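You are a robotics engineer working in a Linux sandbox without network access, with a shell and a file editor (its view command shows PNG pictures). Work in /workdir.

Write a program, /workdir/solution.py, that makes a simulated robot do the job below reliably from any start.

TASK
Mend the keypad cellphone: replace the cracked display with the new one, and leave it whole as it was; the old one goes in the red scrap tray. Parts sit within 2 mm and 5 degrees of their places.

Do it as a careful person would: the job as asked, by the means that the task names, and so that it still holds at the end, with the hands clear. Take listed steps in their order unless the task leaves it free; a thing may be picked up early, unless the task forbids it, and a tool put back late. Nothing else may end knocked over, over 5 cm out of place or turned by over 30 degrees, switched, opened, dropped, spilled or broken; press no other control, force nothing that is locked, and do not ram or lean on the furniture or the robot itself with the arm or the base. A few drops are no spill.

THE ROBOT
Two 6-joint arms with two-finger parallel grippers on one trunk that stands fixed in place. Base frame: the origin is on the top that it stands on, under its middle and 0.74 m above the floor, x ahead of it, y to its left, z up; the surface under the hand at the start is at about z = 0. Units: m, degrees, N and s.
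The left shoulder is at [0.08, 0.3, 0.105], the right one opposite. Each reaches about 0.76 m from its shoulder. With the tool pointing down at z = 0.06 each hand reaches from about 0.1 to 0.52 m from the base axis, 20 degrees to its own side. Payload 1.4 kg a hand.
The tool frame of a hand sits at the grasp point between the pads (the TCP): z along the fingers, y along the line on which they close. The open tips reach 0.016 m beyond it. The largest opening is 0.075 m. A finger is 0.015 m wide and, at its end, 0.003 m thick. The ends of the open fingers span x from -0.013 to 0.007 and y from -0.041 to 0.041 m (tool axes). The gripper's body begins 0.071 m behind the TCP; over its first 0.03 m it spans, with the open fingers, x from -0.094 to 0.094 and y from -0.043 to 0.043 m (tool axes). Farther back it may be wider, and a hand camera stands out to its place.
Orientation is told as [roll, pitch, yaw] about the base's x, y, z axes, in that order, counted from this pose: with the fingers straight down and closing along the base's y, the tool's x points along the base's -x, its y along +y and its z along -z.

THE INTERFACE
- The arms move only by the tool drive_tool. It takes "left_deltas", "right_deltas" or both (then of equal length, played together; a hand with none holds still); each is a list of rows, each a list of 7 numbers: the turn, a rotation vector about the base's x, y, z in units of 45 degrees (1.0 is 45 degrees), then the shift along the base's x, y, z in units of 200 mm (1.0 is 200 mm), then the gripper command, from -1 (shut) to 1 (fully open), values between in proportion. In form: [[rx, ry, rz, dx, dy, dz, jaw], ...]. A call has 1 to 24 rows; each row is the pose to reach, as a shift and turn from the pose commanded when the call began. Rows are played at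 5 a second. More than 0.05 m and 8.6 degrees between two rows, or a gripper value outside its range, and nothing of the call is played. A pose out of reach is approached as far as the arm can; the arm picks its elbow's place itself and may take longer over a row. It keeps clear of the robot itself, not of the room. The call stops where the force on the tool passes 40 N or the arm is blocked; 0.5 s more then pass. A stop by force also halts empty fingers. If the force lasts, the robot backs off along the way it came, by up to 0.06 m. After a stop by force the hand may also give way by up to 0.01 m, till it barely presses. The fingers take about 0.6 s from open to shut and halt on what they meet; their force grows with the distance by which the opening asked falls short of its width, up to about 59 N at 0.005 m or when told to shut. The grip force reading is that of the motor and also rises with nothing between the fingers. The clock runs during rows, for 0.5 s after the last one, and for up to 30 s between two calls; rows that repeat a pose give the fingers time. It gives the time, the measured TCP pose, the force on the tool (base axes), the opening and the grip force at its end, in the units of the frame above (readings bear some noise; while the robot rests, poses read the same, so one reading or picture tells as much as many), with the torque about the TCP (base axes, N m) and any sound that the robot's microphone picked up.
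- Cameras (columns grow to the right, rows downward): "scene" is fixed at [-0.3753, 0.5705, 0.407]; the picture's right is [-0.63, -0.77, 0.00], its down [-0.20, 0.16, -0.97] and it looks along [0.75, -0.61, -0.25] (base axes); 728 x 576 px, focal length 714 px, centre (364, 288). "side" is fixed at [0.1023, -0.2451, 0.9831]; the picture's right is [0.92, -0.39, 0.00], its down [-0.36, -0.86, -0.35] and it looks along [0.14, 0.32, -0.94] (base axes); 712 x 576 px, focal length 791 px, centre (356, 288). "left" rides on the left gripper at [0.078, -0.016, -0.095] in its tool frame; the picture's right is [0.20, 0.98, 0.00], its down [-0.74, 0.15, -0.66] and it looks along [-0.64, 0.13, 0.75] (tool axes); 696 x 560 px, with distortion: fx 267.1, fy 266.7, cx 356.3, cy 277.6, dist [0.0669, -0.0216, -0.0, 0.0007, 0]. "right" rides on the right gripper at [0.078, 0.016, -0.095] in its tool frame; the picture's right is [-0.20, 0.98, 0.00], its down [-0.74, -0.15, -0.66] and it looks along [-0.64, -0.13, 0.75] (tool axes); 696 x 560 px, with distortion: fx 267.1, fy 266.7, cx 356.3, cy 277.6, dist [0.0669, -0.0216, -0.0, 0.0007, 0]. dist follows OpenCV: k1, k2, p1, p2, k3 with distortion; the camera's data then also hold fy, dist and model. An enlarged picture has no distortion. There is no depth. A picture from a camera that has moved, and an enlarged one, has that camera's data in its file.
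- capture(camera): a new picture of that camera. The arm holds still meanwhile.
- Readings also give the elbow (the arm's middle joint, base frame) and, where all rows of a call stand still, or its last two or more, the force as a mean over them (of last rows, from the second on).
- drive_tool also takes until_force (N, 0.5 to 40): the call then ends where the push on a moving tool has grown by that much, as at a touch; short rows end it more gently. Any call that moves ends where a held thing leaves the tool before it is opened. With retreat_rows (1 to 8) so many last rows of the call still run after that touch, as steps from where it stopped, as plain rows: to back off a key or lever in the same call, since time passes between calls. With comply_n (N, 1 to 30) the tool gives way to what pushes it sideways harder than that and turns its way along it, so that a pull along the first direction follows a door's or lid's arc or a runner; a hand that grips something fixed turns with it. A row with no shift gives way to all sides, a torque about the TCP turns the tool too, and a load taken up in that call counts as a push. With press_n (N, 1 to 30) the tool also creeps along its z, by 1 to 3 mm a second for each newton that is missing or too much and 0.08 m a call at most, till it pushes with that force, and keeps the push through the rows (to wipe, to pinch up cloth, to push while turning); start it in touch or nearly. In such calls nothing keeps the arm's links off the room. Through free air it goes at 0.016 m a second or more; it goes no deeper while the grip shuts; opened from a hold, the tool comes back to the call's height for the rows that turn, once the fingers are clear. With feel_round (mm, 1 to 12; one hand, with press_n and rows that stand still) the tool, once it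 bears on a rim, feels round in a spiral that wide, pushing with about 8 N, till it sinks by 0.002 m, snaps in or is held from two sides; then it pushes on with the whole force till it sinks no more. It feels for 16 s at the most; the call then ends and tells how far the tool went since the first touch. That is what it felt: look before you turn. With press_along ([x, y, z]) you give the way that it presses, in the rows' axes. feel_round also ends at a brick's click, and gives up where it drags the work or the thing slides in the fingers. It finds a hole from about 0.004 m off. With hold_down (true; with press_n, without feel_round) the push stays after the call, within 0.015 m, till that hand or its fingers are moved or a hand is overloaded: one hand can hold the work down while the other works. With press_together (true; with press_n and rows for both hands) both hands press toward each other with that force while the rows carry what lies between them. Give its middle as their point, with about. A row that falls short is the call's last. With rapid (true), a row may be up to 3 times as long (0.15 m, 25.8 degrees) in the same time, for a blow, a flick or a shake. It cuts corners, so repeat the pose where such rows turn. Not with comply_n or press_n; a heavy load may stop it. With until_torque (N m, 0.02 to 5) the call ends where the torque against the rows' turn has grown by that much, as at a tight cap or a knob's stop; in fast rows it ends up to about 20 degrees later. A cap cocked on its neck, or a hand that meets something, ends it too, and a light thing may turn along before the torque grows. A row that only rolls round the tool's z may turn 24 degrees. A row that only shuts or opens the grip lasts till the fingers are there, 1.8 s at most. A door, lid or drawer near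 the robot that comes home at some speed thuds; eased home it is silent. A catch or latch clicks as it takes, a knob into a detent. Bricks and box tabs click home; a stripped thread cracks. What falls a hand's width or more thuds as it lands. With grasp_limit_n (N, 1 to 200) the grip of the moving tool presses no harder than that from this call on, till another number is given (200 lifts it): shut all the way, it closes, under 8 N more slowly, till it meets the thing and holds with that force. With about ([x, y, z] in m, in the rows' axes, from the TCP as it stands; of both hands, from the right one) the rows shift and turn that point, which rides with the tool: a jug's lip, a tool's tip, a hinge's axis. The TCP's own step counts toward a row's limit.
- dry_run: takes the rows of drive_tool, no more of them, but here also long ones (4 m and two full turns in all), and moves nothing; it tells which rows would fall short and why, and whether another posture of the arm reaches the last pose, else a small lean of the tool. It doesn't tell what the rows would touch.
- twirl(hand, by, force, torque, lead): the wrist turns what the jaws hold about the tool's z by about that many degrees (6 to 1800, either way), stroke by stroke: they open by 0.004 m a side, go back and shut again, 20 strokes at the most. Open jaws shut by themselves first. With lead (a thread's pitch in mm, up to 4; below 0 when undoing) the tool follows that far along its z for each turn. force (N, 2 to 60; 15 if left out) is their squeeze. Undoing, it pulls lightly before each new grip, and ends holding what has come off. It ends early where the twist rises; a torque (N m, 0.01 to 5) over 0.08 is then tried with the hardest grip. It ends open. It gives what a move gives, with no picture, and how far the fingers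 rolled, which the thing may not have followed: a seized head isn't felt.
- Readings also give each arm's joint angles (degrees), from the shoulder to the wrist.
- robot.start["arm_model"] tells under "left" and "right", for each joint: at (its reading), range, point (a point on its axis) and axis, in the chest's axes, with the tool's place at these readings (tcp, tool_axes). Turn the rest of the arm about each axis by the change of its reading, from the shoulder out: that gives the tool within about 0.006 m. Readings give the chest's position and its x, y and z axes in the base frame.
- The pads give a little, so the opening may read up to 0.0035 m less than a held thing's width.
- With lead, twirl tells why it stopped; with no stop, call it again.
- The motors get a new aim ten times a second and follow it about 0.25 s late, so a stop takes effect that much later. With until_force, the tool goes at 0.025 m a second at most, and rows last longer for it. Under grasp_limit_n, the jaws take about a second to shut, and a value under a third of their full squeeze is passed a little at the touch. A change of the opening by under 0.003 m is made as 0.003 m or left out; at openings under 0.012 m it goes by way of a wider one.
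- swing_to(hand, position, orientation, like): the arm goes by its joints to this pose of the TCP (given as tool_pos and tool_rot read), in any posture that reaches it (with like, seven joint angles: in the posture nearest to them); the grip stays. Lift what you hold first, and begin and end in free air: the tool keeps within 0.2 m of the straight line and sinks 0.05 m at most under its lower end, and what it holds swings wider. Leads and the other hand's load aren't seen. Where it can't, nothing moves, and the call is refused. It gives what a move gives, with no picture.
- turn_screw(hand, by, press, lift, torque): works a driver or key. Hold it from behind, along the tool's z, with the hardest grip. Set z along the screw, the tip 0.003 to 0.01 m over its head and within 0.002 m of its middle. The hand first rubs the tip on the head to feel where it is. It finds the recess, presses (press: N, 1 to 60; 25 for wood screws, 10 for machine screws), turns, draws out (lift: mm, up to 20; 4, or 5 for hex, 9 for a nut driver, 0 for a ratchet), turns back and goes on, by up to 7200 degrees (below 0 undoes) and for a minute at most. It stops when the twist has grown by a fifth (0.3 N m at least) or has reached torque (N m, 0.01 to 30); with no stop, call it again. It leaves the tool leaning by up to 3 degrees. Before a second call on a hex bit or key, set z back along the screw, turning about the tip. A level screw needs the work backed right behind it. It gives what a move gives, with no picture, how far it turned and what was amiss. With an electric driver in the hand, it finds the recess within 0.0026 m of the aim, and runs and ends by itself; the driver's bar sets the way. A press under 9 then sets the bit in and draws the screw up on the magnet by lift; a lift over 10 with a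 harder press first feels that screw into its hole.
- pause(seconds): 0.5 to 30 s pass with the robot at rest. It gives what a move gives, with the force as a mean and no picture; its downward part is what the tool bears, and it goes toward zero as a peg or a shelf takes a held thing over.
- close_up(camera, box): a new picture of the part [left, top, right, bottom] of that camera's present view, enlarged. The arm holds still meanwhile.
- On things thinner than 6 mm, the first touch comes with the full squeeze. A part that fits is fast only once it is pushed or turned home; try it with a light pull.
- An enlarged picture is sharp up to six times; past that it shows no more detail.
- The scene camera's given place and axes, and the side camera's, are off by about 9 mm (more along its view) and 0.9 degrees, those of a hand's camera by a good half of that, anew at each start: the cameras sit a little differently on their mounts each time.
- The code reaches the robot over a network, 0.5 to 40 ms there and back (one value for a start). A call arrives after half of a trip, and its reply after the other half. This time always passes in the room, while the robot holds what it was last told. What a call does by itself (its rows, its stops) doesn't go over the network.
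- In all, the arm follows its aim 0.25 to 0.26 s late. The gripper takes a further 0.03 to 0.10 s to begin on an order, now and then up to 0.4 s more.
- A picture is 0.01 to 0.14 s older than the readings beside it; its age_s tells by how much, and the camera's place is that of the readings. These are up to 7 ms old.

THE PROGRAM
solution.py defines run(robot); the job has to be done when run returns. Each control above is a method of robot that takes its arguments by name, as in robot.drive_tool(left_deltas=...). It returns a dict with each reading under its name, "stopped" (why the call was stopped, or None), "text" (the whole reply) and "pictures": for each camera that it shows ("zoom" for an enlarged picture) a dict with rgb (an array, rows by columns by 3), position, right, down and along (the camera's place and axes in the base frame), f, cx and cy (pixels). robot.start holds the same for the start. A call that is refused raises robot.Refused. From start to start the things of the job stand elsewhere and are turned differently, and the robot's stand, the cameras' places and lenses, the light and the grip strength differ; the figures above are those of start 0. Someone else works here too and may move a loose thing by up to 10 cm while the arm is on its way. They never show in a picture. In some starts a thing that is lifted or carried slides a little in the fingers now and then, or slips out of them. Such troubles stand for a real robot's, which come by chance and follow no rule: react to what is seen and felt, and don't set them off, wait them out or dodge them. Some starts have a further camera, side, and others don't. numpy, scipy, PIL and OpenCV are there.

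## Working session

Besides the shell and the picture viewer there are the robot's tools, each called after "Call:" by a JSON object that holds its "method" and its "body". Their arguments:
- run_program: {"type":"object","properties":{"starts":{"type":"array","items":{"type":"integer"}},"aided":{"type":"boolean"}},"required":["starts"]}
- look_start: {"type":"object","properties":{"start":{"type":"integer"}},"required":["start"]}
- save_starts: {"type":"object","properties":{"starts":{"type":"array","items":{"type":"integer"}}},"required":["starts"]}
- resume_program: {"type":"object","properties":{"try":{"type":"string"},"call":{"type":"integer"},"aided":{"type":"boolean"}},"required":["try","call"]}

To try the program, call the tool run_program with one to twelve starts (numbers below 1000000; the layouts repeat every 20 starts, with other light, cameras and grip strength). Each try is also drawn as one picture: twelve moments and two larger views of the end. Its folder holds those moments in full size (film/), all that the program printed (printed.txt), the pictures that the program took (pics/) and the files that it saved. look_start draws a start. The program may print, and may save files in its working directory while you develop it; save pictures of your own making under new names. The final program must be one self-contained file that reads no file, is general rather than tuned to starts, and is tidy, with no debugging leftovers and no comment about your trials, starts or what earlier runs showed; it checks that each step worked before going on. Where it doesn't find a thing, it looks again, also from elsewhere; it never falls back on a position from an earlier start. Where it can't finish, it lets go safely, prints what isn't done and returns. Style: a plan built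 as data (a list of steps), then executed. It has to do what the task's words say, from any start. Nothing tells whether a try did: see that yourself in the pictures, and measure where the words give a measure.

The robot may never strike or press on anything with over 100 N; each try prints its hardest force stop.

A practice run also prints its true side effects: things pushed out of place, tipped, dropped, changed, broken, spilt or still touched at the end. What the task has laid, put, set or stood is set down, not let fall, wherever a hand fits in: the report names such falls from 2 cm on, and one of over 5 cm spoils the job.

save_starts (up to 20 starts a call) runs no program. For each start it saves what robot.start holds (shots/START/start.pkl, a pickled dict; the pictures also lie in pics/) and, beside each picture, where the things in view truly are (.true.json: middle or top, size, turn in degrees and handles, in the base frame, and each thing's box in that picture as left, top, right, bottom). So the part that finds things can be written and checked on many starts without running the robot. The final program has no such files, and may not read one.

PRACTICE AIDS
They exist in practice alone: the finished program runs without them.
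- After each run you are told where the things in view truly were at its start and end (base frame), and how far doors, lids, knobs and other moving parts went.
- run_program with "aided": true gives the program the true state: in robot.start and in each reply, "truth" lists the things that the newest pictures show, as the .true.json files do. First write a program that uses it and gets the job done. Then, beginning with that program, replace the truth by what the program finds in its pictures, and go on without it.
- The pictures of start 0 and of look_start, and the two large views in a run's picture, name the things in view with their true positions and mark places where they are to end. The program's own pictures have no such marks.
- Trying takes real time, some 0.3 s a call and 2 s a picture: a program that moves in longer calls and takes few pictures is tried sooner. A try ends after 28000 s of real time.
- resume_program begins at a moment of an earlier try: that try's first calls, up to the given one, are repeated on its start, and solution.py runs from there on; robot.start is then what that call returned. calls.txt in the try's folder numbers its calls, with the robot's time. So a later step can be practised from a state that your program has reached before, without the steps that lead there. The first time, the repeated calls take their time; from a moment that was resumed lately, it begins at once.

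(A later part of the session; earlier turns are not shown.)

Call:
{"method": "resume_program", "body": {"try": "runs/007_start6", "call": 180, "aided": true}}

```text
start 6: the program ran to its end; ended at 244 s after 62 calls; force stops 0; side effects: none; picture: runs/008_start6/film.png
truly, at the start (base frame, m): new display middle [0.227, 0.094, 0.014], turned -116.0 degrees; grey chassis middle [0.355, 0.16, 0.031], turned -90.0 degrees; red back cover middle [0.355, 0.16, 0.035], turned -90.0 degrees; scrap top [0.415, -0.07, 0.004], turned -90.0 degrees; ribbed parts rest middle [0.35, 0.385, 0.006], turned -90.0 degrees; red scrap tray middle [0.415, -0.07, 0.013], turned -90.0 degrees; leaflet middle [0.625, 0.124, 0.133], turned -104.0 degrees; spare part rest middle [0.227, 0.094, 0.006], turned -116.0 degrees
truly, at the end (base frame, m): new display middle [0.227, 0.094, 0.014], turned -116.0 degrees; long green board middle [0.427, 0.386, 0.015], turned -91.0 degrees; white battery middle [0.277, 0.386, 0.015], turned -90.0 degrees; grey chassis middle [0.354, 0.384, 0.013], turned -90.0 degrees; red back cover middle [0.428, 0.388, 0.01], turned -90.0 degrees; cracked display middle [0.355, 0.142, 0.025], turned -90.0 degrees; scrap top [0.415, -0.07, 0.004], turned -90.0 degrees; ribbed parts rest middle [0.35, 0.385, 0.006], turned -90.0 degrees; red scrap tray middle [0.415, -0.07, 0.013], turned -90.0 degrees; spare part rest middle [0.227, 0.094, 0.006], turned -116.0 degrees; leaflet middle [0.625, 0.124, 0.133], turned -104.0 degrees
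[430.3 388.6  36.4   4.1   0.2 -91. ] f=[-3.9 -1.6 -1.7] tq=[-0.01 -0.05  0.  ] gap=41.0 grip=17.9 
down z=32.5 t=208.8 T=[429.8 388.4  35.4   4.    0.2 -91. ] f=[-0.4  0.   2.1] tq=[ 0.02 -0.01  0.  ] gap=41.0 grip=17.7 
down z=31.4 t=209.6 T=[429.4 388.3  34.3   3.8   0.2 -91. ] f=[-0.7 -0.8  0.7] tq=[ 0.    0.01 -0.01] gap=41.0 grip=17.8 
down z=30.2 t=210.3 T=[428.6 388.6  33.    3.7   0.2 -91. ] f=[-0.1 -0.5  1.8] tq=[ 0.03  0.05 -0.02] gap=41.0 grip=18.1 
down z=29.4 t=211.0 T=[428.3 387.9  32.2   3.6   0.2 -91. ] f=[-0.3  0.4  3.4] tq=[-0.03  0.01 -0.01] gap=41.0 grip=18.0 
down z=29.1 t=211.7 T=[428.3 387.8  31.9   3.6   0.2 -91. ] f=[-0.2 -0.4  4.4] tq=[-0.05  0.   -0.02] gap=41.0 grip=18.1 
down z=28.8 t=212.4 T=[428.3 387.9  31.6   3.6   0.2 -91.1] f=[ 0.3 -0.7  9. ] tq=[-0.08  0.02 -0.01] gap=41.0 grip=17.9 
down z=28.4 t=213.2 T=[428.2 388.1  31.2   3.6   0.3 -91. ] f=[ 1.5 -1.4 11.6] tq=[-0.08  0.02  0.02] gap=41.0 grip=17.9 
down z=28.4 t=213.9 T=[428.2 388.2  31.2   3.6   0.3 -91. ] f=[ 1.  -1.2 10.1] tq=[-0.05  0.05  0.  ] gap=41.0 grip=18.4 
open t=215.2 T=[428.7 389.   28.2   3.8   0.3 -90.9] f=[-0.4 -0.2  2. ] tq=[0.   0.04 0.  ] gap=55.1 grip=0.1 
   go 1 it: err [ 1.61  0.71 -3.16] [0.   0.2  0.79]
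   go 1 it: err [ 1.62 -2.14  1.32] [-0.3  -0.4  -1.08]
   go 1 it: err [-2.01  1.34  0.63] [ 0.39 -0.08 -0.28]
   go 1 it: err [-0.15  1.06 -0.53] [-0.39  0.61  1.32]
   go 1 it: err [ 1.03 -1.82  1.77] [-0.51 -0.49  0.12]
   go 1 it: err [0.92 1.6  0.09] [-0.38  0.38 -0.18]
   go 1 it: err [-2.85  0.21 -1.02] [-0.3  -0.2  -0.99]
   truth {'name': 'new display', 'centre': [0.227, 0.094, 0.014], 'size': [0.044, 0.035, 0.004], 'yaw': -116.0, 'tilt': 0, 'foot_top_z': [0.012, 0.016]}
   truth {'name': 'long green board', 'centre': [0.427, 0.386, 0.015], 'size': [0.107, 0.042, 0.003], 'yaw': -91.0, 'tilt': 0, 'foot_top_z': [0.013, 0.016]}
   truth {'name': 'white battery', 'centre': [0.277, 0.386, 0.015], 'size': [0.053, 0.034, 0.006], 'yaw': -90.0, 'tilt': 0, 'foot_top_z': [0.012, 0.018]}
   truth {'name': 'grey chassis', 'centre': [0.354, 0.384, 0.013], 'size': [0.112, 0.047, 0.012], 'yaw': -90.0, 'tilt': 5, 'foot_top_z': [0.005, 0.021]}
   truth {'name': 'red back cover', 'centre': [0.428, 0.388, 0.01], 'size': [0.113, 0.048, 0.007], 'yaw': -90.0, 'tilt': 0, 'foot_top_z': [0.006, 0.013]}
   truth {'name': 'cracked display', 'centre': [0.355, 0.142, 0.025], 'size': [0.044, 0.035, 0.004], 'yaw': -90.0, 'tilt': 0, 'foot_top_z': [0.023, 0.027]}
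```

```bash
cd /workdir; ls; ls dev runs runs/008_start6; cat dev/geo.py
```

```text
dev
pics
runs
shots
solution.py
start0
v
dev:
arm.py
base0.py
env.py
geo.py
mk.sh
models.py
mont.py
t1.py
t2.py
t3.py
t4.py
t5.py
t6.py

runs:
002_start6
003_start6
004_start6
005_start6
006_start6
007_start6
008_start6

runs/008_start6:
calls.txt
e0.pkl
e0.png
e1.pkl
e1.png
e2.pkl
e2.png
e3.pkl
e3.png
e4.pkl
e4.png
e5.pkl
e5.png
escene.pkl
escene.png
eside.pkl
eside.png
film
film.png
grab3.pkl
grab3.png
p01.pkl
p01.png
p02.pkl
p02.png
p03.pkl
p03.png
p04.pkl
p04.png
p05.pkl
p05.png
p06.pkl
p06.png
p07.pkl
p07.png
pics
printed.txt
solution.py
"""dev: geometry + edge tracker (mm)"""
import numpy as np, cv2, pickle
from scipy.spatial.transform import Rotation as Rot
from scipy.ndimage import map_coordinates
np.set_printoptions(precision=2,suppress=True,linewidth=200)

def pose(p=(0,0,0),turn=(0,0,0)):
    T=np.eye(4); T[:3,:3]=Rot.from_euler('xyz',turn,degrees=True).as_matrix(); T[:3,3]=p; return T
def inv(T):
    S=np.eye(4); S[:3,:3]=T[:3,:3].T; S[:3,3]=-T[:3,:3].T@T[:3,3]; return S
def apply(T,P): return np.asarray(P,float)@T[:3,:3].T+T[:3,3]
def twist(v):
    T=np.eye(4); T[:3,:3]=Rot.from_rotvec(v[3:]).as_matrix(); T[:3,3]=v[:3]; return T
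def untwist(T): return np.r_[T[:3,3],Rot.from_matrix(T[:3,:3]).as_rotvec()]
def six(T): return np.r_[T[:3,3],Rot.from_matrix(T[:3,:3]).as_euler('xyz',degrees=True)]
DOWN=pose(turn=(0,180,0))

class View:
    def __init__(s,z):
        s.z=z; s.rgb=z['rgb']; s.f=z['f']; s.c=np.array([z['cx'],z['cy']])
        if z.get('dist') is not None and 'dist' in z:
            K=np.array([[z['f'],0,z['cx']],[0,z['fy'],z['cy']],[0,0,1]]); K2=K.copy(); K2[1,1]=z['f']
            K[:2,2]-=.5; K2[:2,2]-=.5
            s.rgb=cv2.undistort(s.rgb,K,np.array(z['dist']),None,K2)
        s.c=s.c-0.5
        R=np.array([z['right'],z['down'],z['along']]).T; u,_,vt=np.linalg.svd(R)
        s.cam=np.eye(4); s.cam[:3,:3]=u@vt; s.cam[:3,3]=np.array(z['position'])*1000
        s.h,s.w=s.rgb.shape[:2]
        s.log=cv2.GaussianBlur(np.log(s.rgb.astype(np.float32)+12),(0,0),0.7)
    def proj(s,P):
        Q=apply(inv(s.cam),P); return Q[...,:2]/Q[...,2:]*s.f+s.c
    def rays(s,uv):
        uv=np.asarray(uv,float); d=np.concatenate([(uv-s.c)/s.f,np.ones(uv.shape[:-1]+(1,))],-1); return d@s.cam[:3,:3].T
    def onplane(s,uv,z,T=np.eye(4)):
        Ti=inv(T); d=s.rays(uv)@Ti[:3,:3].T; o=apply(Ti,s.cam[:3,3]); return o+d*((z-o[2])/d[...,2:])
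def load(n): return View(pickle.load(open(n+'.pkl','rb')))

def rectify(v,T,z,xr,yr,ppm=6,grid=10):
    xs=np.arange(xr[0],xr[1],1/ppm); ys=np.arange(yr[1],yr[0],-1/ppm)
    X,Y=np.meshgrid(xs,ys); uv=v.proj(apply(T,np.stack([X,Y,X*0+z],-1))).astype(np.float32)
    im=cv2.remap(v.rgb,uv[...,0],uv[...,1],cv2.INTER_CUBIC)[:,:,::-1].copy()
    return addgrid(im,xr,yr,ppm,grid)
def addgrid(im,xr,yr,ppm,grid):
    if grid:
        o=im.copy()
        for x in range(int(np.ceil(xr[0]/grid))*grid,int(xr[1])+1,grid):
            u=int(round((x-xr[0])*ppm)); cv2.line(o,(u,0),(u,im.shape[0]),(0,255,255),1); cv2.putText(im,str(x),(u+2,12),0,0.4,(0,255,255),1)
        for y in range(int(np.ceil(yr[0]/grid))*grid,int(yr[1])+1,grid):
            u=int(round((yr[1]-y)*ppm)); cv2.line(o,(0,u),(im.shape[1],u),(0,255,255),1); cv2.putText(im,str(y),(2,u-2),0,0.4,(0,255,255),1)
        im=cv2.addWeighted(im,0.75,o,0.25,0)
    return im
def gam(im,g=0.6): return (255*(im/255.)**g).astype(np.uint8)

# ---- models
def rrect(x0,x1,y0,y1,r=0,n=4):
    if r<=0: return np.array([[x1,y1],[x0,y1],[x0,y0],[x1,y0]],float)
    out=[]
    for k,(cx,cy) in enumerate([(x1-r,y1-r),(x0+r,y1-r),(x0+r,y0+r),(x1-r,y0+r)]):
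        a=np.radians(90*k+np.linspace(0,90,n+1)); out+=list(np.c_[cx+r*np.cos(a),cy+r*np.sin(a)])
    return np.array(out)
def circle(x,y,r,n=12):
    a=np.arange(n)*2*np.pi/n; return np.c_[x+r*np.cos(a),y+r*np.sin(a)]
TONES={'any':(0,0,0),'red':(1,-.5,-.5),'blue':(-1,.3,.7),'green':(-.8,1,-.2),'light':(.58,.58,.58),'dark':(-.58,-.58,-.58),'yellow':(.6,.4,-1)}
class Model:
    def __init__(s): s.P=np.zeros((0,3)); s.N=np.zeros((0,3)); s.tone=np.zeros((0,3)); s.solids=[]; s.side=np.zeros(0); s.tag=[]; s.D=np.zeros((0,3))
    def line(s,poly,z,tone='any',step=2.5,side=0,closed=True,keep=None,tag='',cnt=None):
        """side=+1: only where the wall faces the camera; -1: only where it faces away"""
        a=np.array(poly,float); b=np.roll(a,-1,0)
        if not closed: a,b=a[:-1],b[:-1]
        for i,(p,q) in enumerate(zip(a,b)):
            if keep is not None and i not in keep: continue
            L=np.linalg.norm(q-p); n=COUNTS.setdefault((tag,i,len(s.P)),max(1,int(round(L/step)))) if FREEZE[0] else max(1,int(round(L/step)))
            t=(np.arange(n)[:,None]+.5)/n; d=(q-p)/L
            s.P=np.r_[s.P,np.c_[p+t*(q-p),np.full(n,z)]]; s.N=np.r_[s.N,np.tile([d[1],-d[0],0],(n,1))]
            s.D=np.r_[s.D,np.tile([d[0],d[1],0],(n,1))]; s.tone=np.r_[s.tone,np.tile(TONES[tone],(n,1))]; s.side=np.r_[s.side,np.full(n,side)]; s.tag+=[tag]*n
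        return s
    def seg(s,p,q,out,tone,n,side=0):
        p,q=np.array(p,float),np.array(q,float); t=(np.arange(n)[:,None]+.5)/n; d=(q-p)/np.linalg.norm(q-p)
        s.P=np.r_[s.P,p+t*(q-p)]; s.N=np.r_[s.N,np.tile(out,(n,1))]; s.D=np.r_[s.D,np.tile(d,(n,1))]
        s.tone=np.r_[s.tone,np.tile(TONES[tone],(n,1))]; s.side=np.r_[s.side,np.full(n,side)]; s.tag+=['']*n; return s
    def solid(s,poly,z0,z1):
        a=np.array(poly,float); d=np.roll(a,-1,0)-a; n=np.c_[d[:,1],-d[:,0]]/np.linalg.norm(d,axis=1)[:,None]
        s.solids.append(np.r_[np.c_[n,0*n[:,0],-(n*a).sum(1)],[[0,0,1,-z1],[0,0,-1,z0]]]); return s
    def __add__(s,o):
        m=Model(); m.P=np.r_[s.P,o.P]; m.N=np.r_[s.N,o.N]; m.tone=np.r_[s.tone,o.tone]; m.side=np.r_[s.side,o.side]; m.solids=s.solids+o.solids; m.tag=s.tag+o.tag; m.D=np.r_[s.D,o.D]; return m
COUNTS={}; FREEZE=[False]
def hidden(eye,P,solids,grow=-0.25):
    out=np.zeros(len(P),bool)
    for H in solids:
        a=H[:,:3]@eye+H[:,3]-grow; b=(P-eye)@H[:,:3].T
        with np.errstate(divide='ignore',invalid='ignore'): t=-a/b
        lo=np.where(b<0,t,0).max(1); hi=np.where(b>0,t,1).min(1)
        out|=(np.maximum(lo,0)<np.minimum(hi,1))
    return out
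def measure(v,m,T,reach,others=(),minc=0.04):
    """returns idx, uv target, normal, weight"""
    eye=apply(inv(T),v.cam[:3,3]); facing=((eye-m.P)*m.N).sum(1)
    ok=(m.side*facing>=0)&~hidden(eye,m.P,m.solids)
    W=apply(T,m.P)
    for To,so,g in others:
        Ti=inv(To); ok&=~hidden(apply(Ti,v.cam[:3,3]),apply(Ti,W),so,g)
    uv=v.proj(W); tang=m.D
    d=v.proj(apply(T,m.P+.1*tang))-uv; d/=np.linalg.norm(d,axis=1)[:,None]+1e-9
    n=np.c_[-d[:,1],d[:,0]]; n*=np.sign(((v.proj(apply(T,m.P+.1*m.N))-uv)*n).sum(1))[:,None]
    ok&=(uv>reach+3).all(1)&(uv<np.array([v.w,v.h])-reach-3).all(1)&(apply(inv(v.cam),W)[:,2]>10)
    i=np.flatnonzero(ok); uv,n,d=uv[i],n[i],d[i]
    if len(i)==0: return i,uv,n,np.zeros(0),np.zeros(0)
    s=np.arange(-reach-1,reach+1.01,.5); prof=0
    for k in (-1.5,0,1.5):
        g=(uv[:,None]+s[None,:,None]*n[:,None]+k*d[:,None]).astype(np.float32)
        prof=prof+cv2.remap(v.log,g[...,0],g[...,1],cv2.INTER_LINEAR)/3
    g=prof[:,:-2]-prof[:,2:]; s=s[1:-1]
    tone=m.tone[i]; sc=np.where((tone!=0).any(1)[:,None],(g*tone[:,None]).sum(2),np.linalg.norm(g,axis=2))
    pk=(sc[:,1:-1]>=sc[:,:-2])&(sc[:,1:-1]>sc[:,2:])&(sc[:,1:-1]>minc)
    val=np.where(pk,np.sqrt(np.maximum(sc[:,1:-1],0))*np.exp(-.5*(s[1:-1]/(.8*reach))**2),0); j=val.argmax(1)+1; r=np.arange(len(i))
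    a,b,c=sc[r,j-1],sc[r,j],sc[r,j+1]; off=s[j]+.25*(a-c)/np.minimum(a-2*b+c,-1e-9)
    w=np.where(val.max(1)>0,np.minimum(b/0.12,1),0); off=np.where(w>0,off,0)
    return i,uv+off[:,None]*n,n,w,off
def track(v,m,T,reaches=(12,8,5,3,2,2),others=(),sig=(30,30,30,.3,.3,.3)):
    T0=T.copy(); c=pose(m.P.mean(0)); lam=1/np.array(sig)**2
    for reach in reaches:
        i,tg,n,w,off=measure(v,m,T,reach,others)
        for it in range(4):
            res=lambda S:((v.proj(apply(S,m.P[i]))-tg)*n).sum(1)
            r=res(T); J=np.stack([(res(T@c@twist(e*1e-4)@inv(c))-r)/1e-4 for e in np.eye(6)],1)
            k=max(reach/(2+it),0.5); ww=w/(1+(r/k)**2)**2/k**2
            e0=untwist(inv(T0@c)@T@c)
            H=J.T@(J*ww[:,None])+np.diag(lam); T=T@c@twist(-np.linalg.solve(H,J.T@(ww*r)+lam*e0))@inv(c)
    good=(w>0)&(abs(res(T))<1)
    return T,dict(n=len(i),frac=good.mean() if len(i) else 0,rms=np.sqrt(np.mean(r[good]**2)),sd=np.sqrt(np.diag(np.linalg.inv(H)))*[1,1,1,57.3,57.3,57.3])
def draw(v,items,up=2,g=0.7,crop=True):
    im=cv2.resize(gam(v.rgb,g)[:,:,::-1],None,fx=up,fy=up,interpolation=cv2.INTER_CUBIC); allp=[]
    for it in items:
        m,T=it[:2]; i,tg,n,w,off=measure(v,m,T,3,it[2] if len(it)>2 else ()); uv=v.proj(apply(T,m.P[i])); allp+=list(uv)
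        for p,ww,o in zip(uv,w,off): cv2.circle(im,tuple(np.round(((p+.5)*up-.5)*16).astype(int)),20,(0,255,0) if ww>0 and abs(o)<.8 else (255,0,255),-1,cv2.LINE_AA,4)
    if crop and allp:
        a=np.maximum((np.min(allp,0)-12)*up,0).astype(int); b=((np.max(allp,0)+12)*up).astype(int); im=im[a[1]:b[1],a[0]:b[0]]
    return im
def bundle(make,par,free,obs,reaches=(4,3,2,2),verbose=True):
    """make(par)->dict of models. obs: list of [view, model name, T, others]; refines poses and free params."""
    from scipy.optimize import least_squares
    from scipy.sparse import lil_matrix
    par=dict(par)
    for reach in reaches:
        FREEZE[0]=True; COUNTS.clear(); M=make(par)
        ms=[measure(o[0],M[o[1]],o[2],reach,o[3] if len(o)>3 else ()) for o in obs]
        x0=np.array([par[k] for k in free],float); nf=len(free)
        def res(x):
            M=make({**par,**dict(zip(free,x[:nf]))}); out=[]
            for k,(o,(i,tg,n,w,off)) in enumerate(zip(obs,ms)):
                T=o[2]@twist(x[nf+6*k:nf+6*k+6]*[1,1,1,.02,.02,.02]); out.append(((o[0].proj(apply(T,M[o[1]].P[i]))-tg)*n).sum(1)*np.sqrt(w))
            return np.concatenate(out+[(x[:nf]-x0)*0.3,x[nf:]*0.05])
        N=nf+6*len(obs); tot=sum(len(a[0]) for a in ms); S=lil_matrix((tot+N,N)); S[:tot,:nf]=1; a=0
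        for k,mm in enumerate(ms): S[a:a+len(mm[0]),nf+6*k:nf+6*k+6]=1; a+=len(mm[0])
        for k in range(N): S[tot+k,k]=1
        from scipy.optimize._numdiff import approx_derivative
        x=np.r_[x0,np.zeros(6*len(obs))]
        J=approx_derivative(res,x,method='2-point',abs_step=1e-4,sparsity=S).toarray()
        for it in range(8):
            r=res(x); k=max(reach/(2+it),.4); ww=1/(1+(r/k)**2)**2; ww[tot:]=1
            H=J.T@(J*ww[:,None]); x=x-np.linalg.solve(H,J.T@(ww*r))
        par.update(dict(zip(free,x[:nf])))
        for k,o in enumerate(obs): o[2]=o[2]@twist(x[nf+6*k:nf+6*k+6]*[1,1,1,.02,.02,.02])
    FREEZE[0]=False
    if verbose:
        sd=np.sqrt(np.diag(np.linalg.inv(H)))*0.4
        print(' '.join(f'{k}={par[k]:.2f}±{s:.2f}' for k,s in zip(free,sd)),'| med',np.median(abs(r[:tot])))
    return par
def redblob(v,near,z):
    l=v.log; m=((l[...,0]-(l[...,1]+l[...,2])/2>0.55)&(l[...,1]-l[...,2]<0.25)).astype(np.uint8)
    n,lab,st,cen=cv2.connectedComponentsWithStats(m); best=None
    for k in range(1,n):
        if st[k,4]<500: continue
        c=max(cv2.findContours((lab==k).astype(np.uint8),0,1)[0],key=len)[:,0]
        P=v.onplane(c,z)[:,:2]; (cx,cy),(a,b),ang=cv2.minAreaRect(P.astype(np.float32))
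        if a<b: ang+=90
        d=np.hypot(cx-near[0],cy-near[1])
        if best is None or d<best[0]: best=(d,cx,cy,(ang+180)%180-180)
    return pose((best[1],best[2],0),(0,0,best[3]))
import json
def loadj(n):
    z=json.load(open(n+'.json')); z['rgb']=cv2.imread(n+'.png')[:,:,::-1].copy(); return View(z)
def loadh(n):
    v=load(n); v.T=v.z['T']; v.cam=v.T@v.z['mount']; v.occ=[(v.T,finger_solids(v.z['gap']),0.8)]; return v
```

```bash
cd /workdir; cat dev/models.py; cat dev/arm.py; cat dev/env.py; cat dev/mk.sh; cat dev/mont.py; tail -30 runs/008_start6/calls.txt
```

```text
from scipy.spatial import ConvexHull
def hull(V): return np.unique(ConvexHull(np.array(V,float)).equations.round(6),axis=0)
def fingers(gap):
    m=Model(); g=gap/2
    for s in (1,-1):
        m.seg((6.5,s*(g+2.91),14),(6.5,s*(g+6.85),-8),(0,s,0),'dark',14)
        m.seg((6.5,s*(g+8.5),-14),(6.5,s*(g+15),-29.5),(0,s,0),'dark',10)
        m.seg((5,s*g,15.3),(-4,s*g,15.3),(0,-s,0),'dark',8,side=1)
        m.seg((-5.94,s*g,14),(-23.5,s*(g+.3),-6),(0,-s,0),'dark',12,side=1)
        m.seg((6,s*(g+1.1),16),(6,s*(g+2.0),16),(0,0,1),'dark',4)
    return m
def finger_solids(gap):
    g=gap/2; out=[]
    for s in (1,-1):
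        ring=lambda z,x,t:[(a,s*(g+b),z) for a in (6.5,x) for b in (0,t)]
        out+=[hull(ring(16,-5,2.7)+ring(-11,-29,7.4)),hull(ring(-11,-29,7.4)+ring(-50,-80,24))]
    return out+[hull([(x,y,z) for x in (10,-90) for y in (-65,65) for z in (-50,-110)])]
def cover_model():
    o=rrect(-56.5,56.5,-24,24,9.5)
    m=Model().line(o,31.5,'red',side=1).line(o,37.9,'red',side=-1).solid(o,31.5,37.9)
    return m.line(circle(44.1,8.1,4.8),38.7,'blue')
def holder_model():
    m=Model().line(rrect(-94.2,94.2,-43.9,43.9),5.7,'any',side=-1,step=4)
    for sx in (1,-1):
        for sy in (1,-1): m.line(circle(sx*86.85,sy*36.4,4.0,8),7,'any')
    for j,keep in ((rrect(-70,-56,-13,13),(0,1,2)),(rrect(56,70,-13,13),(0,2,3))):
        m.line(j,23.5,'blue',keep=keep,side=-1,step=1.5).line(j,6.3,'blue',keep=keep,side=1,step=1.5).solid(j,6.3,23.5)
    return m.solid(rrect(74,100,-11,11),6,21).solid(rrect(-50,50,-18,18),6,22).solid(rrect(-56,56,-23.5,23.5,9),22,25)
def rest_model(ribs=True):
    o=rrect(-75,75,-110,110); m=Model().line(o,3,'blue',side=-1,step=5).line(o,1.5,'blue',side=1,step=5)
    for x in (-45,-15,15,45) if ribs else ():
        for y in (-75,0,75): m.line(rrect(x-2.8,x+2.8,y-12.8,y+12.8),12,'light',step=6).solid(rrect(x-2.8,x+2.8,y-12.8,y+12.8),3,12)
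    return m
MOUNT6=twist(np.array([75.72026, -17.1337, -94.62426, -0.59997, -0.47569, 1.30223]))
def jaw_of(g): return float(np.clip(g/75*2-1,-1,1))
class Hand:
    def __init__(s,robot,side,mount=None):
        s.robot=robot; s.side=side; s.jaw=1.0; s.read(robot.start); s.mount=mount; s.k=0
        p=robot.start.get('pictures',{}).get(side)
        s.f0,s.c0=267.,np.array([352.,278.])
        if p is not None:
            s.f0,s.c0=p['f'],np.array([p['cx'],p['cy']])
            if mount is None: s.mount=inv(s.T)@View(p).cam
    def read(s,r):
        k=s.side+'_'
        if k+'tool_pos' in r:
            s.T=pose(np.array(r[k+'tool_pos'])*1000,r[k+'tool_rot'])@DOWN; s.f=np.array(r[k+'contact_force']); s.gap=r[k+'finger_gap']*1000; s.q=np.array(r[k+'joint angles']); s.grip=r[k+'finger_force']; s.tq=np.array(r[k+'torque']); s.t=r['t']
        s.last=r
    def show(s,tag=''):
        extra=[l for l in s.last['text'].split('\n') if not l.startswith(('left','right','t:','chest'))]
        print(f"{tag} t={s.t} T={six(s.T@inv(DOWN))} f={s.f} tq={s.tq} gap={s.gap:.1f} grip={s.grip} {extra or ''}")
    def rows(s,rows,**kw):
        r=s.robot.drive_tool(**{s.side+'_deltas':[[float(x) for x in row] for row in rows]},**kw); s.read(r); return r
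    def shift(s,d=(0,0,0),w=(0,0,0),gap=None,step=30,hold=1,n=None,**kw):
        if gap is not None: s.jaw=jaw_of(gap)
        d=np.array(d,float); w=np.array(w,float)
        n=n or max(1,int(np.ceil(max(np.linalg.norm(d)/step,np.degrees(np.linalg.norm(w))/5.4))))
        if n+hold>24:
            s.shift(d/2,w/2,step=step,hold=0,**kw); return s.shift(d/2,w/2,step=step,hold=hold,**kw)
        u=np.r_[np.arange(1,n+1)/n,np.ones(hold)]
        if n>2 and not kw: u=u*u*(3-2*u)
        return s.rows([[*(w*a/np.radians(45)),*(d*a/200),s.jaw] for a in u],**kw)
    def err(s,G): return G[:3,3]-s.T[:3,3],Rot.from_matrix(G[:3,:3]@s.T[:3,:3].T).as_rotvec()
    def go(s,G,it=1,tol=0.5,rtol=0.4,**kw):
        for i in range(it):
            d,w=s.err(G)
            if i and np.linalg.norm(d)<tol and np.degrees(np.linalg.norm(w))<rtol: break
            big=np.linalg.norm(d)>6
            s.shift(d,w,**{'hold':2 if big else 1,**kw})
        d,w=s.err(G); print(f'   go {i+1} it: err',d,np.degrees(w))
    def look(s,P=None,name=None,box=None,margin=12):
        if box is None:
            Q=apply(inv(s.T@s.mount),P); uv=Q[:,:2]/Q[:,2:]; r2=(uv**2).sum(1)[:,None]; uv=uv*(1+.05*np.minimum(r2,1.5))*s.f0+s.c0
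            a=np.clip(uv.min(0)-margin,0,[690,554]); b=np.clip(uv.max(0)+margin,6,[696,560]); box=[*a,*b]
        r=s.robot.close_up(camera=s.side,box=[int(b) for b in box]); z=dict(r['pictures']['zoom'])
        z.update(T=s.T.copy(),mount=s.mount.copy(),gap=s.gap,q=s.q,truth=r.get('truth'),box=box)
        s.k+=1; name=name or f'p{s.k:02d}'; pickle.dump(z,open(name+'.pkl','wb')); cv2.imwrite(name+'.png',z['rgb'][:,:,::-1])
        v=View(z); v.cam=s.T@s.mount; return v
    def calibrate(s):
        v=s.look(box=[215,165,495,390],name='cal_'+s.side)
        T,q=track(v,fingers(s.gap),s.T,(45,30,20,12,8,5,3,2),sig=(6,6,6,.007,.007,.007))
        s.mount=inv(T)@v.cam; print('calibrated',six(inv(s.T)@T),q['frac'],repr(untwist(s.mount).round(5).tolist()))
    def occl(s): return [(s.T,finger_solids(s.gap),0.8)]
def box3(x0,x1,y0,y1,z0,z1): return np.array([(x,y,z) for x in (x0,x1) for y in (y0,y1) for z in (z0,z1)],float)
def static_look(robot,cams,cam,X,h,name):
    p=cams[cam]; d=np.array(X)/1000-p['position']; z=d@p['along']; u,v=p['cx']+p['f']*(d@p['right'])/z, p['cy']+p['f']*(d@p['down'])/z
    h=h/1000/z*p['f']; r=robot.close_up(camera=cam,box=[int(u-h),int(v-.8*h),int(u+h),int(v+.8*h)]); z=dict(r['pictures']['zoom']); z['truth']=r.get('truth')
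    pickle.dump(z,open(name+'.pkl','wb')); cv2.imwrite(name+'.png',z['rgb'][:,:,::-1]); return r
CAMS6={'scene':dict(position=np.array([-0.445,-0.4371,0.4334]),right=np.array([0.5294,-0.8483,0]),down=np.array([-0.2211,-0.138,-0.9654]),along=np.array([0.819,0.5111,-0.2606]),f=757.4,cx=364-6,cy=288+1),
 'side':dict(position=np.array([0.3719,-0.0341,1.059]),right=np.array([0.277,0.9609,0]),down=np.array([0.9527,-0.2747,-0.1296]),along=np.array([-0.1246,0.0359,-0.9916]),f=633.4,cx=356-5,cy=288+2)}
def truths(r,names=None):
    for t in r.get('truth') or []:
        if t['name'] not in ('leaflet','scrap','ribbed parts rest','red scrap tray','spare part rest'): print('   truth',{k:v for k,v in t.items() if k!='box'})
def inspect(robot,L,pre,H=pose((355,145,0),(2.5,-3.2,-91)),zc=30):
    P=apply(H,box3(-72,72,-28,28,10,40))
    for k,(p,r) in enumerate([((40,0,75),(0,0,0)),((0,0,70),(0,0,0)),((10,20,80),(0,0,-30)),((0,45,75),(0,0,90)),((0,-15,70),(0,0,90)),((-25,20,75),(0,0,150))]):
        L.go(H@pose(p,r)@DOWN,gap=75,hold=3); L.look(P,name=f'{pre}{k}',margin=14)
    L.go(H@pose((-170,-30,130),(0,0,0))@DOWN)
    static_look(robot,CAMS6,'side',(355,160,30),80,pre+'side'); truths(static_look(robot,CAMS6,'scene',(355,160,30),80,pre+'scene'))
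def park(L,y,ztouch,held):
    """ztouch: TCP height over the table at which the part bears on the ribs"""
    R=pose((359,387,0),(3.9,0,-90.6))
    L.shift([0,0,max(0,95-L.T[2,3])]); 
    for z in (70,25,6):
        L.go(R@pose((0,y,ztouch+z))@DOWN,it=2)
        if z>6:
            v=L.look(apply(R,box3(-75,75,-110,110,0,12))); R,q=track(v,rest_model(),R,(12,8,5,3,2,2),L.occl()+[(L.T@held[0],held[1],1)],sig=(10,10,10,.03,.03,.03)); print(six(R),q['frac'])
    L.show()
    for i in range(8):
        L.shift(-R[:3,2]*1.0,hold=0); L.show(f'down z={(inv(R)@L.T)[2,3]:.1f}')
        if (inv(R)@L.T)[2,3]<ztouch: break
    L.shift(gap=L.gap+14,hold=2); L.show('open'); L.shift(R[:3,2]*40); v=L.look(apply(R,box3(-75,75,y-50,y+50,0,12))); L.shift([0,0,40])

def grab(L,M,x,z,gap,H=pose((355.5,145,0),(2.5,-3.2,-91)),lift=4,**kw):
    P=apply(H,box3(-95,95,-45,45,0,40))
    for dz in (25,9):
        L.go(H@pose((x,0,z+dz))@DOWN,it=3,gap=gap)
        v=L.look(P); H,q=track(v,M,H,(12,8,6,4,3,2,2),L.occl(),sig=(3,3,3,.01,.01,.01)); print(six(H),q['frac'],'tool in phone',six(inv(H)@L.T@inv(DOWN)))
    L.go(H@pose((x,0,z+5))@DOWN,it=3); L.go(H@pose((x,0,z))@DOWN,it=3)
    L.show(); L.shift(gap=0,hold=3,**kw); L.show('shut')
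    v=L.look(P); H,q=track(v,M,H,(6,4,3,2,2),L.occl(),sig=(3,3,3,.01,.01,.01)); print(six(H),q['frac'],'tool in phone',six(inv(H)@L.T@inv(DOWN)))
    static_look(L.robot,CAMS6,'scene',(355,160,30),70,f'grab{L.k}')
    for i in range(lift):
        L.shift(H[:3,2]*2,hold=0); L.show('up')
    L.shift(H[:3,2]*25); v=L.look(apply(H,box3(-75,75,-35,35,20,70)))
def pcb_model():
    m=Model().line(rrect(-53.5,53.5,-21,21,7.5),28.4,'green').solid(rrect(-53.5,53.5,-21,21,7.5),27.4,28.4)
    m.line(rrect(6,40,-15,15),29.8,'light').line(rrect(-30.5,-4.5,-9,9),29.8,'light')
    return m.line(circle(48,14,3),28.4,'yellow').line(circle(-48,14,3),28.4,'yellow')
import sys; sys.path.insert(0,'/workdir/dev')
exec(open('/workdir/dev/geo.py').read()); exec(open('/workdir/dev/models.py').read())
from mont import mont
MOUNT6=twist(np.array([75.72026, -17.1337, -94.62426, -0.59997, -0.47569, 1.30223]))
def load_old(n):
    v=load(n); T=np.eye(4); T[:3,:3]=v.z['tool_R']; T[:3,3]=v.z['tool_p']*1000; v.T=T; v.cam=T@MOUNT6; v.occ=[(T,finger_solids(v.z['gap']*1000),0.8)]; return v
def box3(x0,x1,y0,y1,z0,z1): return np.array([(x,y,z) for x in (x0,x1) for y in (y0,y1) for z in (z0,z1)],float)
#!/bin/sh
cd /workdir; cat dev/geo.py dev/models.py dev/arm.py - > solution.py
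#!/usr/bin/env python3
# usage: mont.py out cols width files...
import sys,cv2,numpy as np,os
def mont(out,cols,w,files,label=True):
    ims=[]
    for f in files:
        im=cv2.imread(f if f.endswith('.png') else f+'.png') if isinstance(f,str) else f
        h=int(w*0.805); s=min(w/im.shape[1],h/im.shape[0])
        im=cv2.resize(im,None,fx=s,fy=s,interpolation=cv2.INTER_AREA if s<1 else cv2.INTER_CUBIC)
        c=np.zeros((h,w,3),np.uint8); c[:min(h,im.shape[0]),:min(w,im.shape[1])]=im[:h,:w]
        if isinstance(f,str) and label: cv2.putText(c,os.path.basename(f).replace('.png',''),(4,16),0,0.55,(0,255,255),2)
        ims.append(c)
    while len(ims)%cols: ims.append(np.zeros_like(ims[0]))
    cv2.imwrite(out,np.vstack([np.hstack(ims[i:i+cols]) for i in range(0,len(ims),cols)]))
if __name__=='__main__':
    out='/workdir/v/'+sys.argv[1]+'.png'
    if os.path.exists(out): os.remove(out)
    mont(out,int(sys.argv[2]),int(sys.argv[3]),sys.argv[4:])
213 208.1 s drive_tool
214 208.8 s drive_tool
215 209.6 s drive_tool
216 210.3 s drive_tool
217 211.0 s drive_tool
218 211.7 s drive_tool
219 212.4 s drive_tool
220 213.2 s drive_tool
221 213.9 s drive_tool
222 215.2 s drive_tool
223 216.3 s drive_tool
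224 216.3 s close_up
225 217.5 s drive_tool
226 220.7 s drive_tool
227 220.7 s close_up
228 222.2 s drive_tool
229 222.3 s close_up
230 224.6 s drive_tool
231 224.6 s close_up
232 227.8 s drive_tool
233 231.3 s drive_tool
234 231.3 s close_up
235 233.1 s drive_tool
236 233.1 s close_up
237 236.7 s drive_tool
238 236.7 s close_up
239 240.1 s drive_tool
240 243.8 s drive_tool
241 243.8 s close_up
242 243.9 s close_up
```

```bash
cd /workdir; cat runs/008_start6/solution.py | tail -20; tail -15 runs/008_start6/printed.txt; R=runs/008_start6; dev/mont.py a 3 620 $R/e0 $R/e1 $R/e2 $R/e3 $R/e4 $R/e5 $R/eside $R/escene
```

```text
        L.go(H@pose((x,0,z+dz))@DOWN,it=3,gap=gap)
        v=L.look(P); H,q=track(v,M,H,(12,8,6,4,3,2,2),L.occl(),sig=(3,3,3,.01,.01,.01)); print(six(H),q['frac'],'tool in phone',six(inv(H)@L.T@inv(DOWN)))
    L.go(H@pose((x,0,z+5))@DOWN,it=3); L.go(H@pose((x,0,z))@DOWN,it=3)
    L.show(); L.shift(gap=0,hold=3,**kw); L.show('shut')
    v=L.look(P); H,q=track(v,M,H,(6,4,3,2,2),L.occl(),sig=(3,3,3,.01,.01,.01)); print(six(H),q['frac'],'tool in phone',six(inv(H)@L.T@inv(DOWN)))
    static_look(L.robot,CAMS6,'scene',(355,160,30),70,f'grab{L.k}')
    for i in range(lift):
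        L.shift(H[:3,2]*2,hold=0); L.show('up')
    L.shift(H[:3,2]*25); v=L.look(apply(H,box3(-75,75,-35,35,20,70)))
def pcb_model():
    m=Model().line(rrect(-53.5,53.5,-21,21,7.5),28.4,'green').solid(rrect(-53.5,53.5,-21,21,7.5),27.4,28.4)
    m.line(rrect(6,40,-15,15),29.8,'light').line(rrect(-30.5,-4.5,-9,9),29.8,'light')
    return m.line(circle(48,14,3),28.4,'yellow').line(circle(-48,14,3),28.4,'yellow')
def run(robot):
    L=Hand(robot,'left',MOUNT6); L.shift(hold=0)
    M=holder_model()+pcb_model()
    L.go(pose((355,145,120),(0,0,-60))@DOWN)
    grab(L,M,0,42.0,56,lift=3,grasp_limit_n=20)
    park(L,75,42-27.4+13,(inv(pose((0,0,42))@DOWN),pcb_model().solids))
    inspect(robot,L,'e')
down z=28.4 t=213.9 T=[428.2 388.2  31.2   3.6   0.3 -91. ] f=[ 1.  -1.2 10.1] tq=[-0.05  0.05  0.  ] gap=41.0 grip=18.4 
open t=215.2 T=[428.7 389.   28.2   3.8   0.3 -90.9] f=[-0.4 -0.2  2. ] tq=[0.   0.04 0.  ] gap=55.1 grip=0.1 
   go 1 it: err [ 1.61  0.71 -3.16] [0.   0.2  0.79]
   go 1 it: err [ 1.62 -2.14  1.32] [-0.3  -0.4  -1.08]
   go 1 it: err [-2.01  1.34  0.63] [ 0.39 -0.08 -0.28]
   go 1 it: err [-0.15  1.06 -0.53] [-0.39  0.61  1.32]
   go 1 it: err [ 1.03 -1.82  1.77] [-0.51 -0.49  0.12]
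   go 1 it: err [0.92 1.6  0.09] [-0.38  0.38 -0.18]
   go 1 it: err [-2.85  0.21 -1.02] [-0.3  -0.2  -0.99]
   truth {'name': 'new display', 'centre': [0.227, 0.094, 0.014], 'size': [0.044, 0.035, 0.004], 'yaw': -116.0, 'tilt': 0, 'foot_top_z': [0.012, 0.016]}
   truth {'name': 'long green board', 'centre': [0.427, 0.386, 0.015], 'size': [0.107, 0.042, 0.003], 'yaw': -91.0, 'tilt': 0, 'foot_top_z': [0.013, 0.016]}
   truth {'name': 'white battery', 'centre': [0.277, 0.386, 0.015], 'size': [0.053, 0.034, 0.006], 'yaw': -90.0, 'tilt': 0, 'foot_top_z': [0.012, 0.018]}
   truth {'name': 'grey chassis', 'centre': [0.354, 0.384, 0.013], 'size': [0.112, 0.047, 0.012], 'yaw': -90.0, 'tilt': 5, 'foot_top_z': [0.005, 0.021]}
   truth {'name': 'red back cover', 'centre': [0.428, 0.388, 0.01], 'size': [0.113, 0.048, 0.007], 'yaw': -90.0, 'tilt': 0, 'foot_top_z': [0.006, 0.013]}
   truth {'name': 'cracked display', 'centre': [0.355, 0.142, 0.025], 'size': [0.044, 0.035, 0.004], 'yaw': -90.0, 'tilt': 0, 'foot_top_z': [0.023, 0.027]}
```

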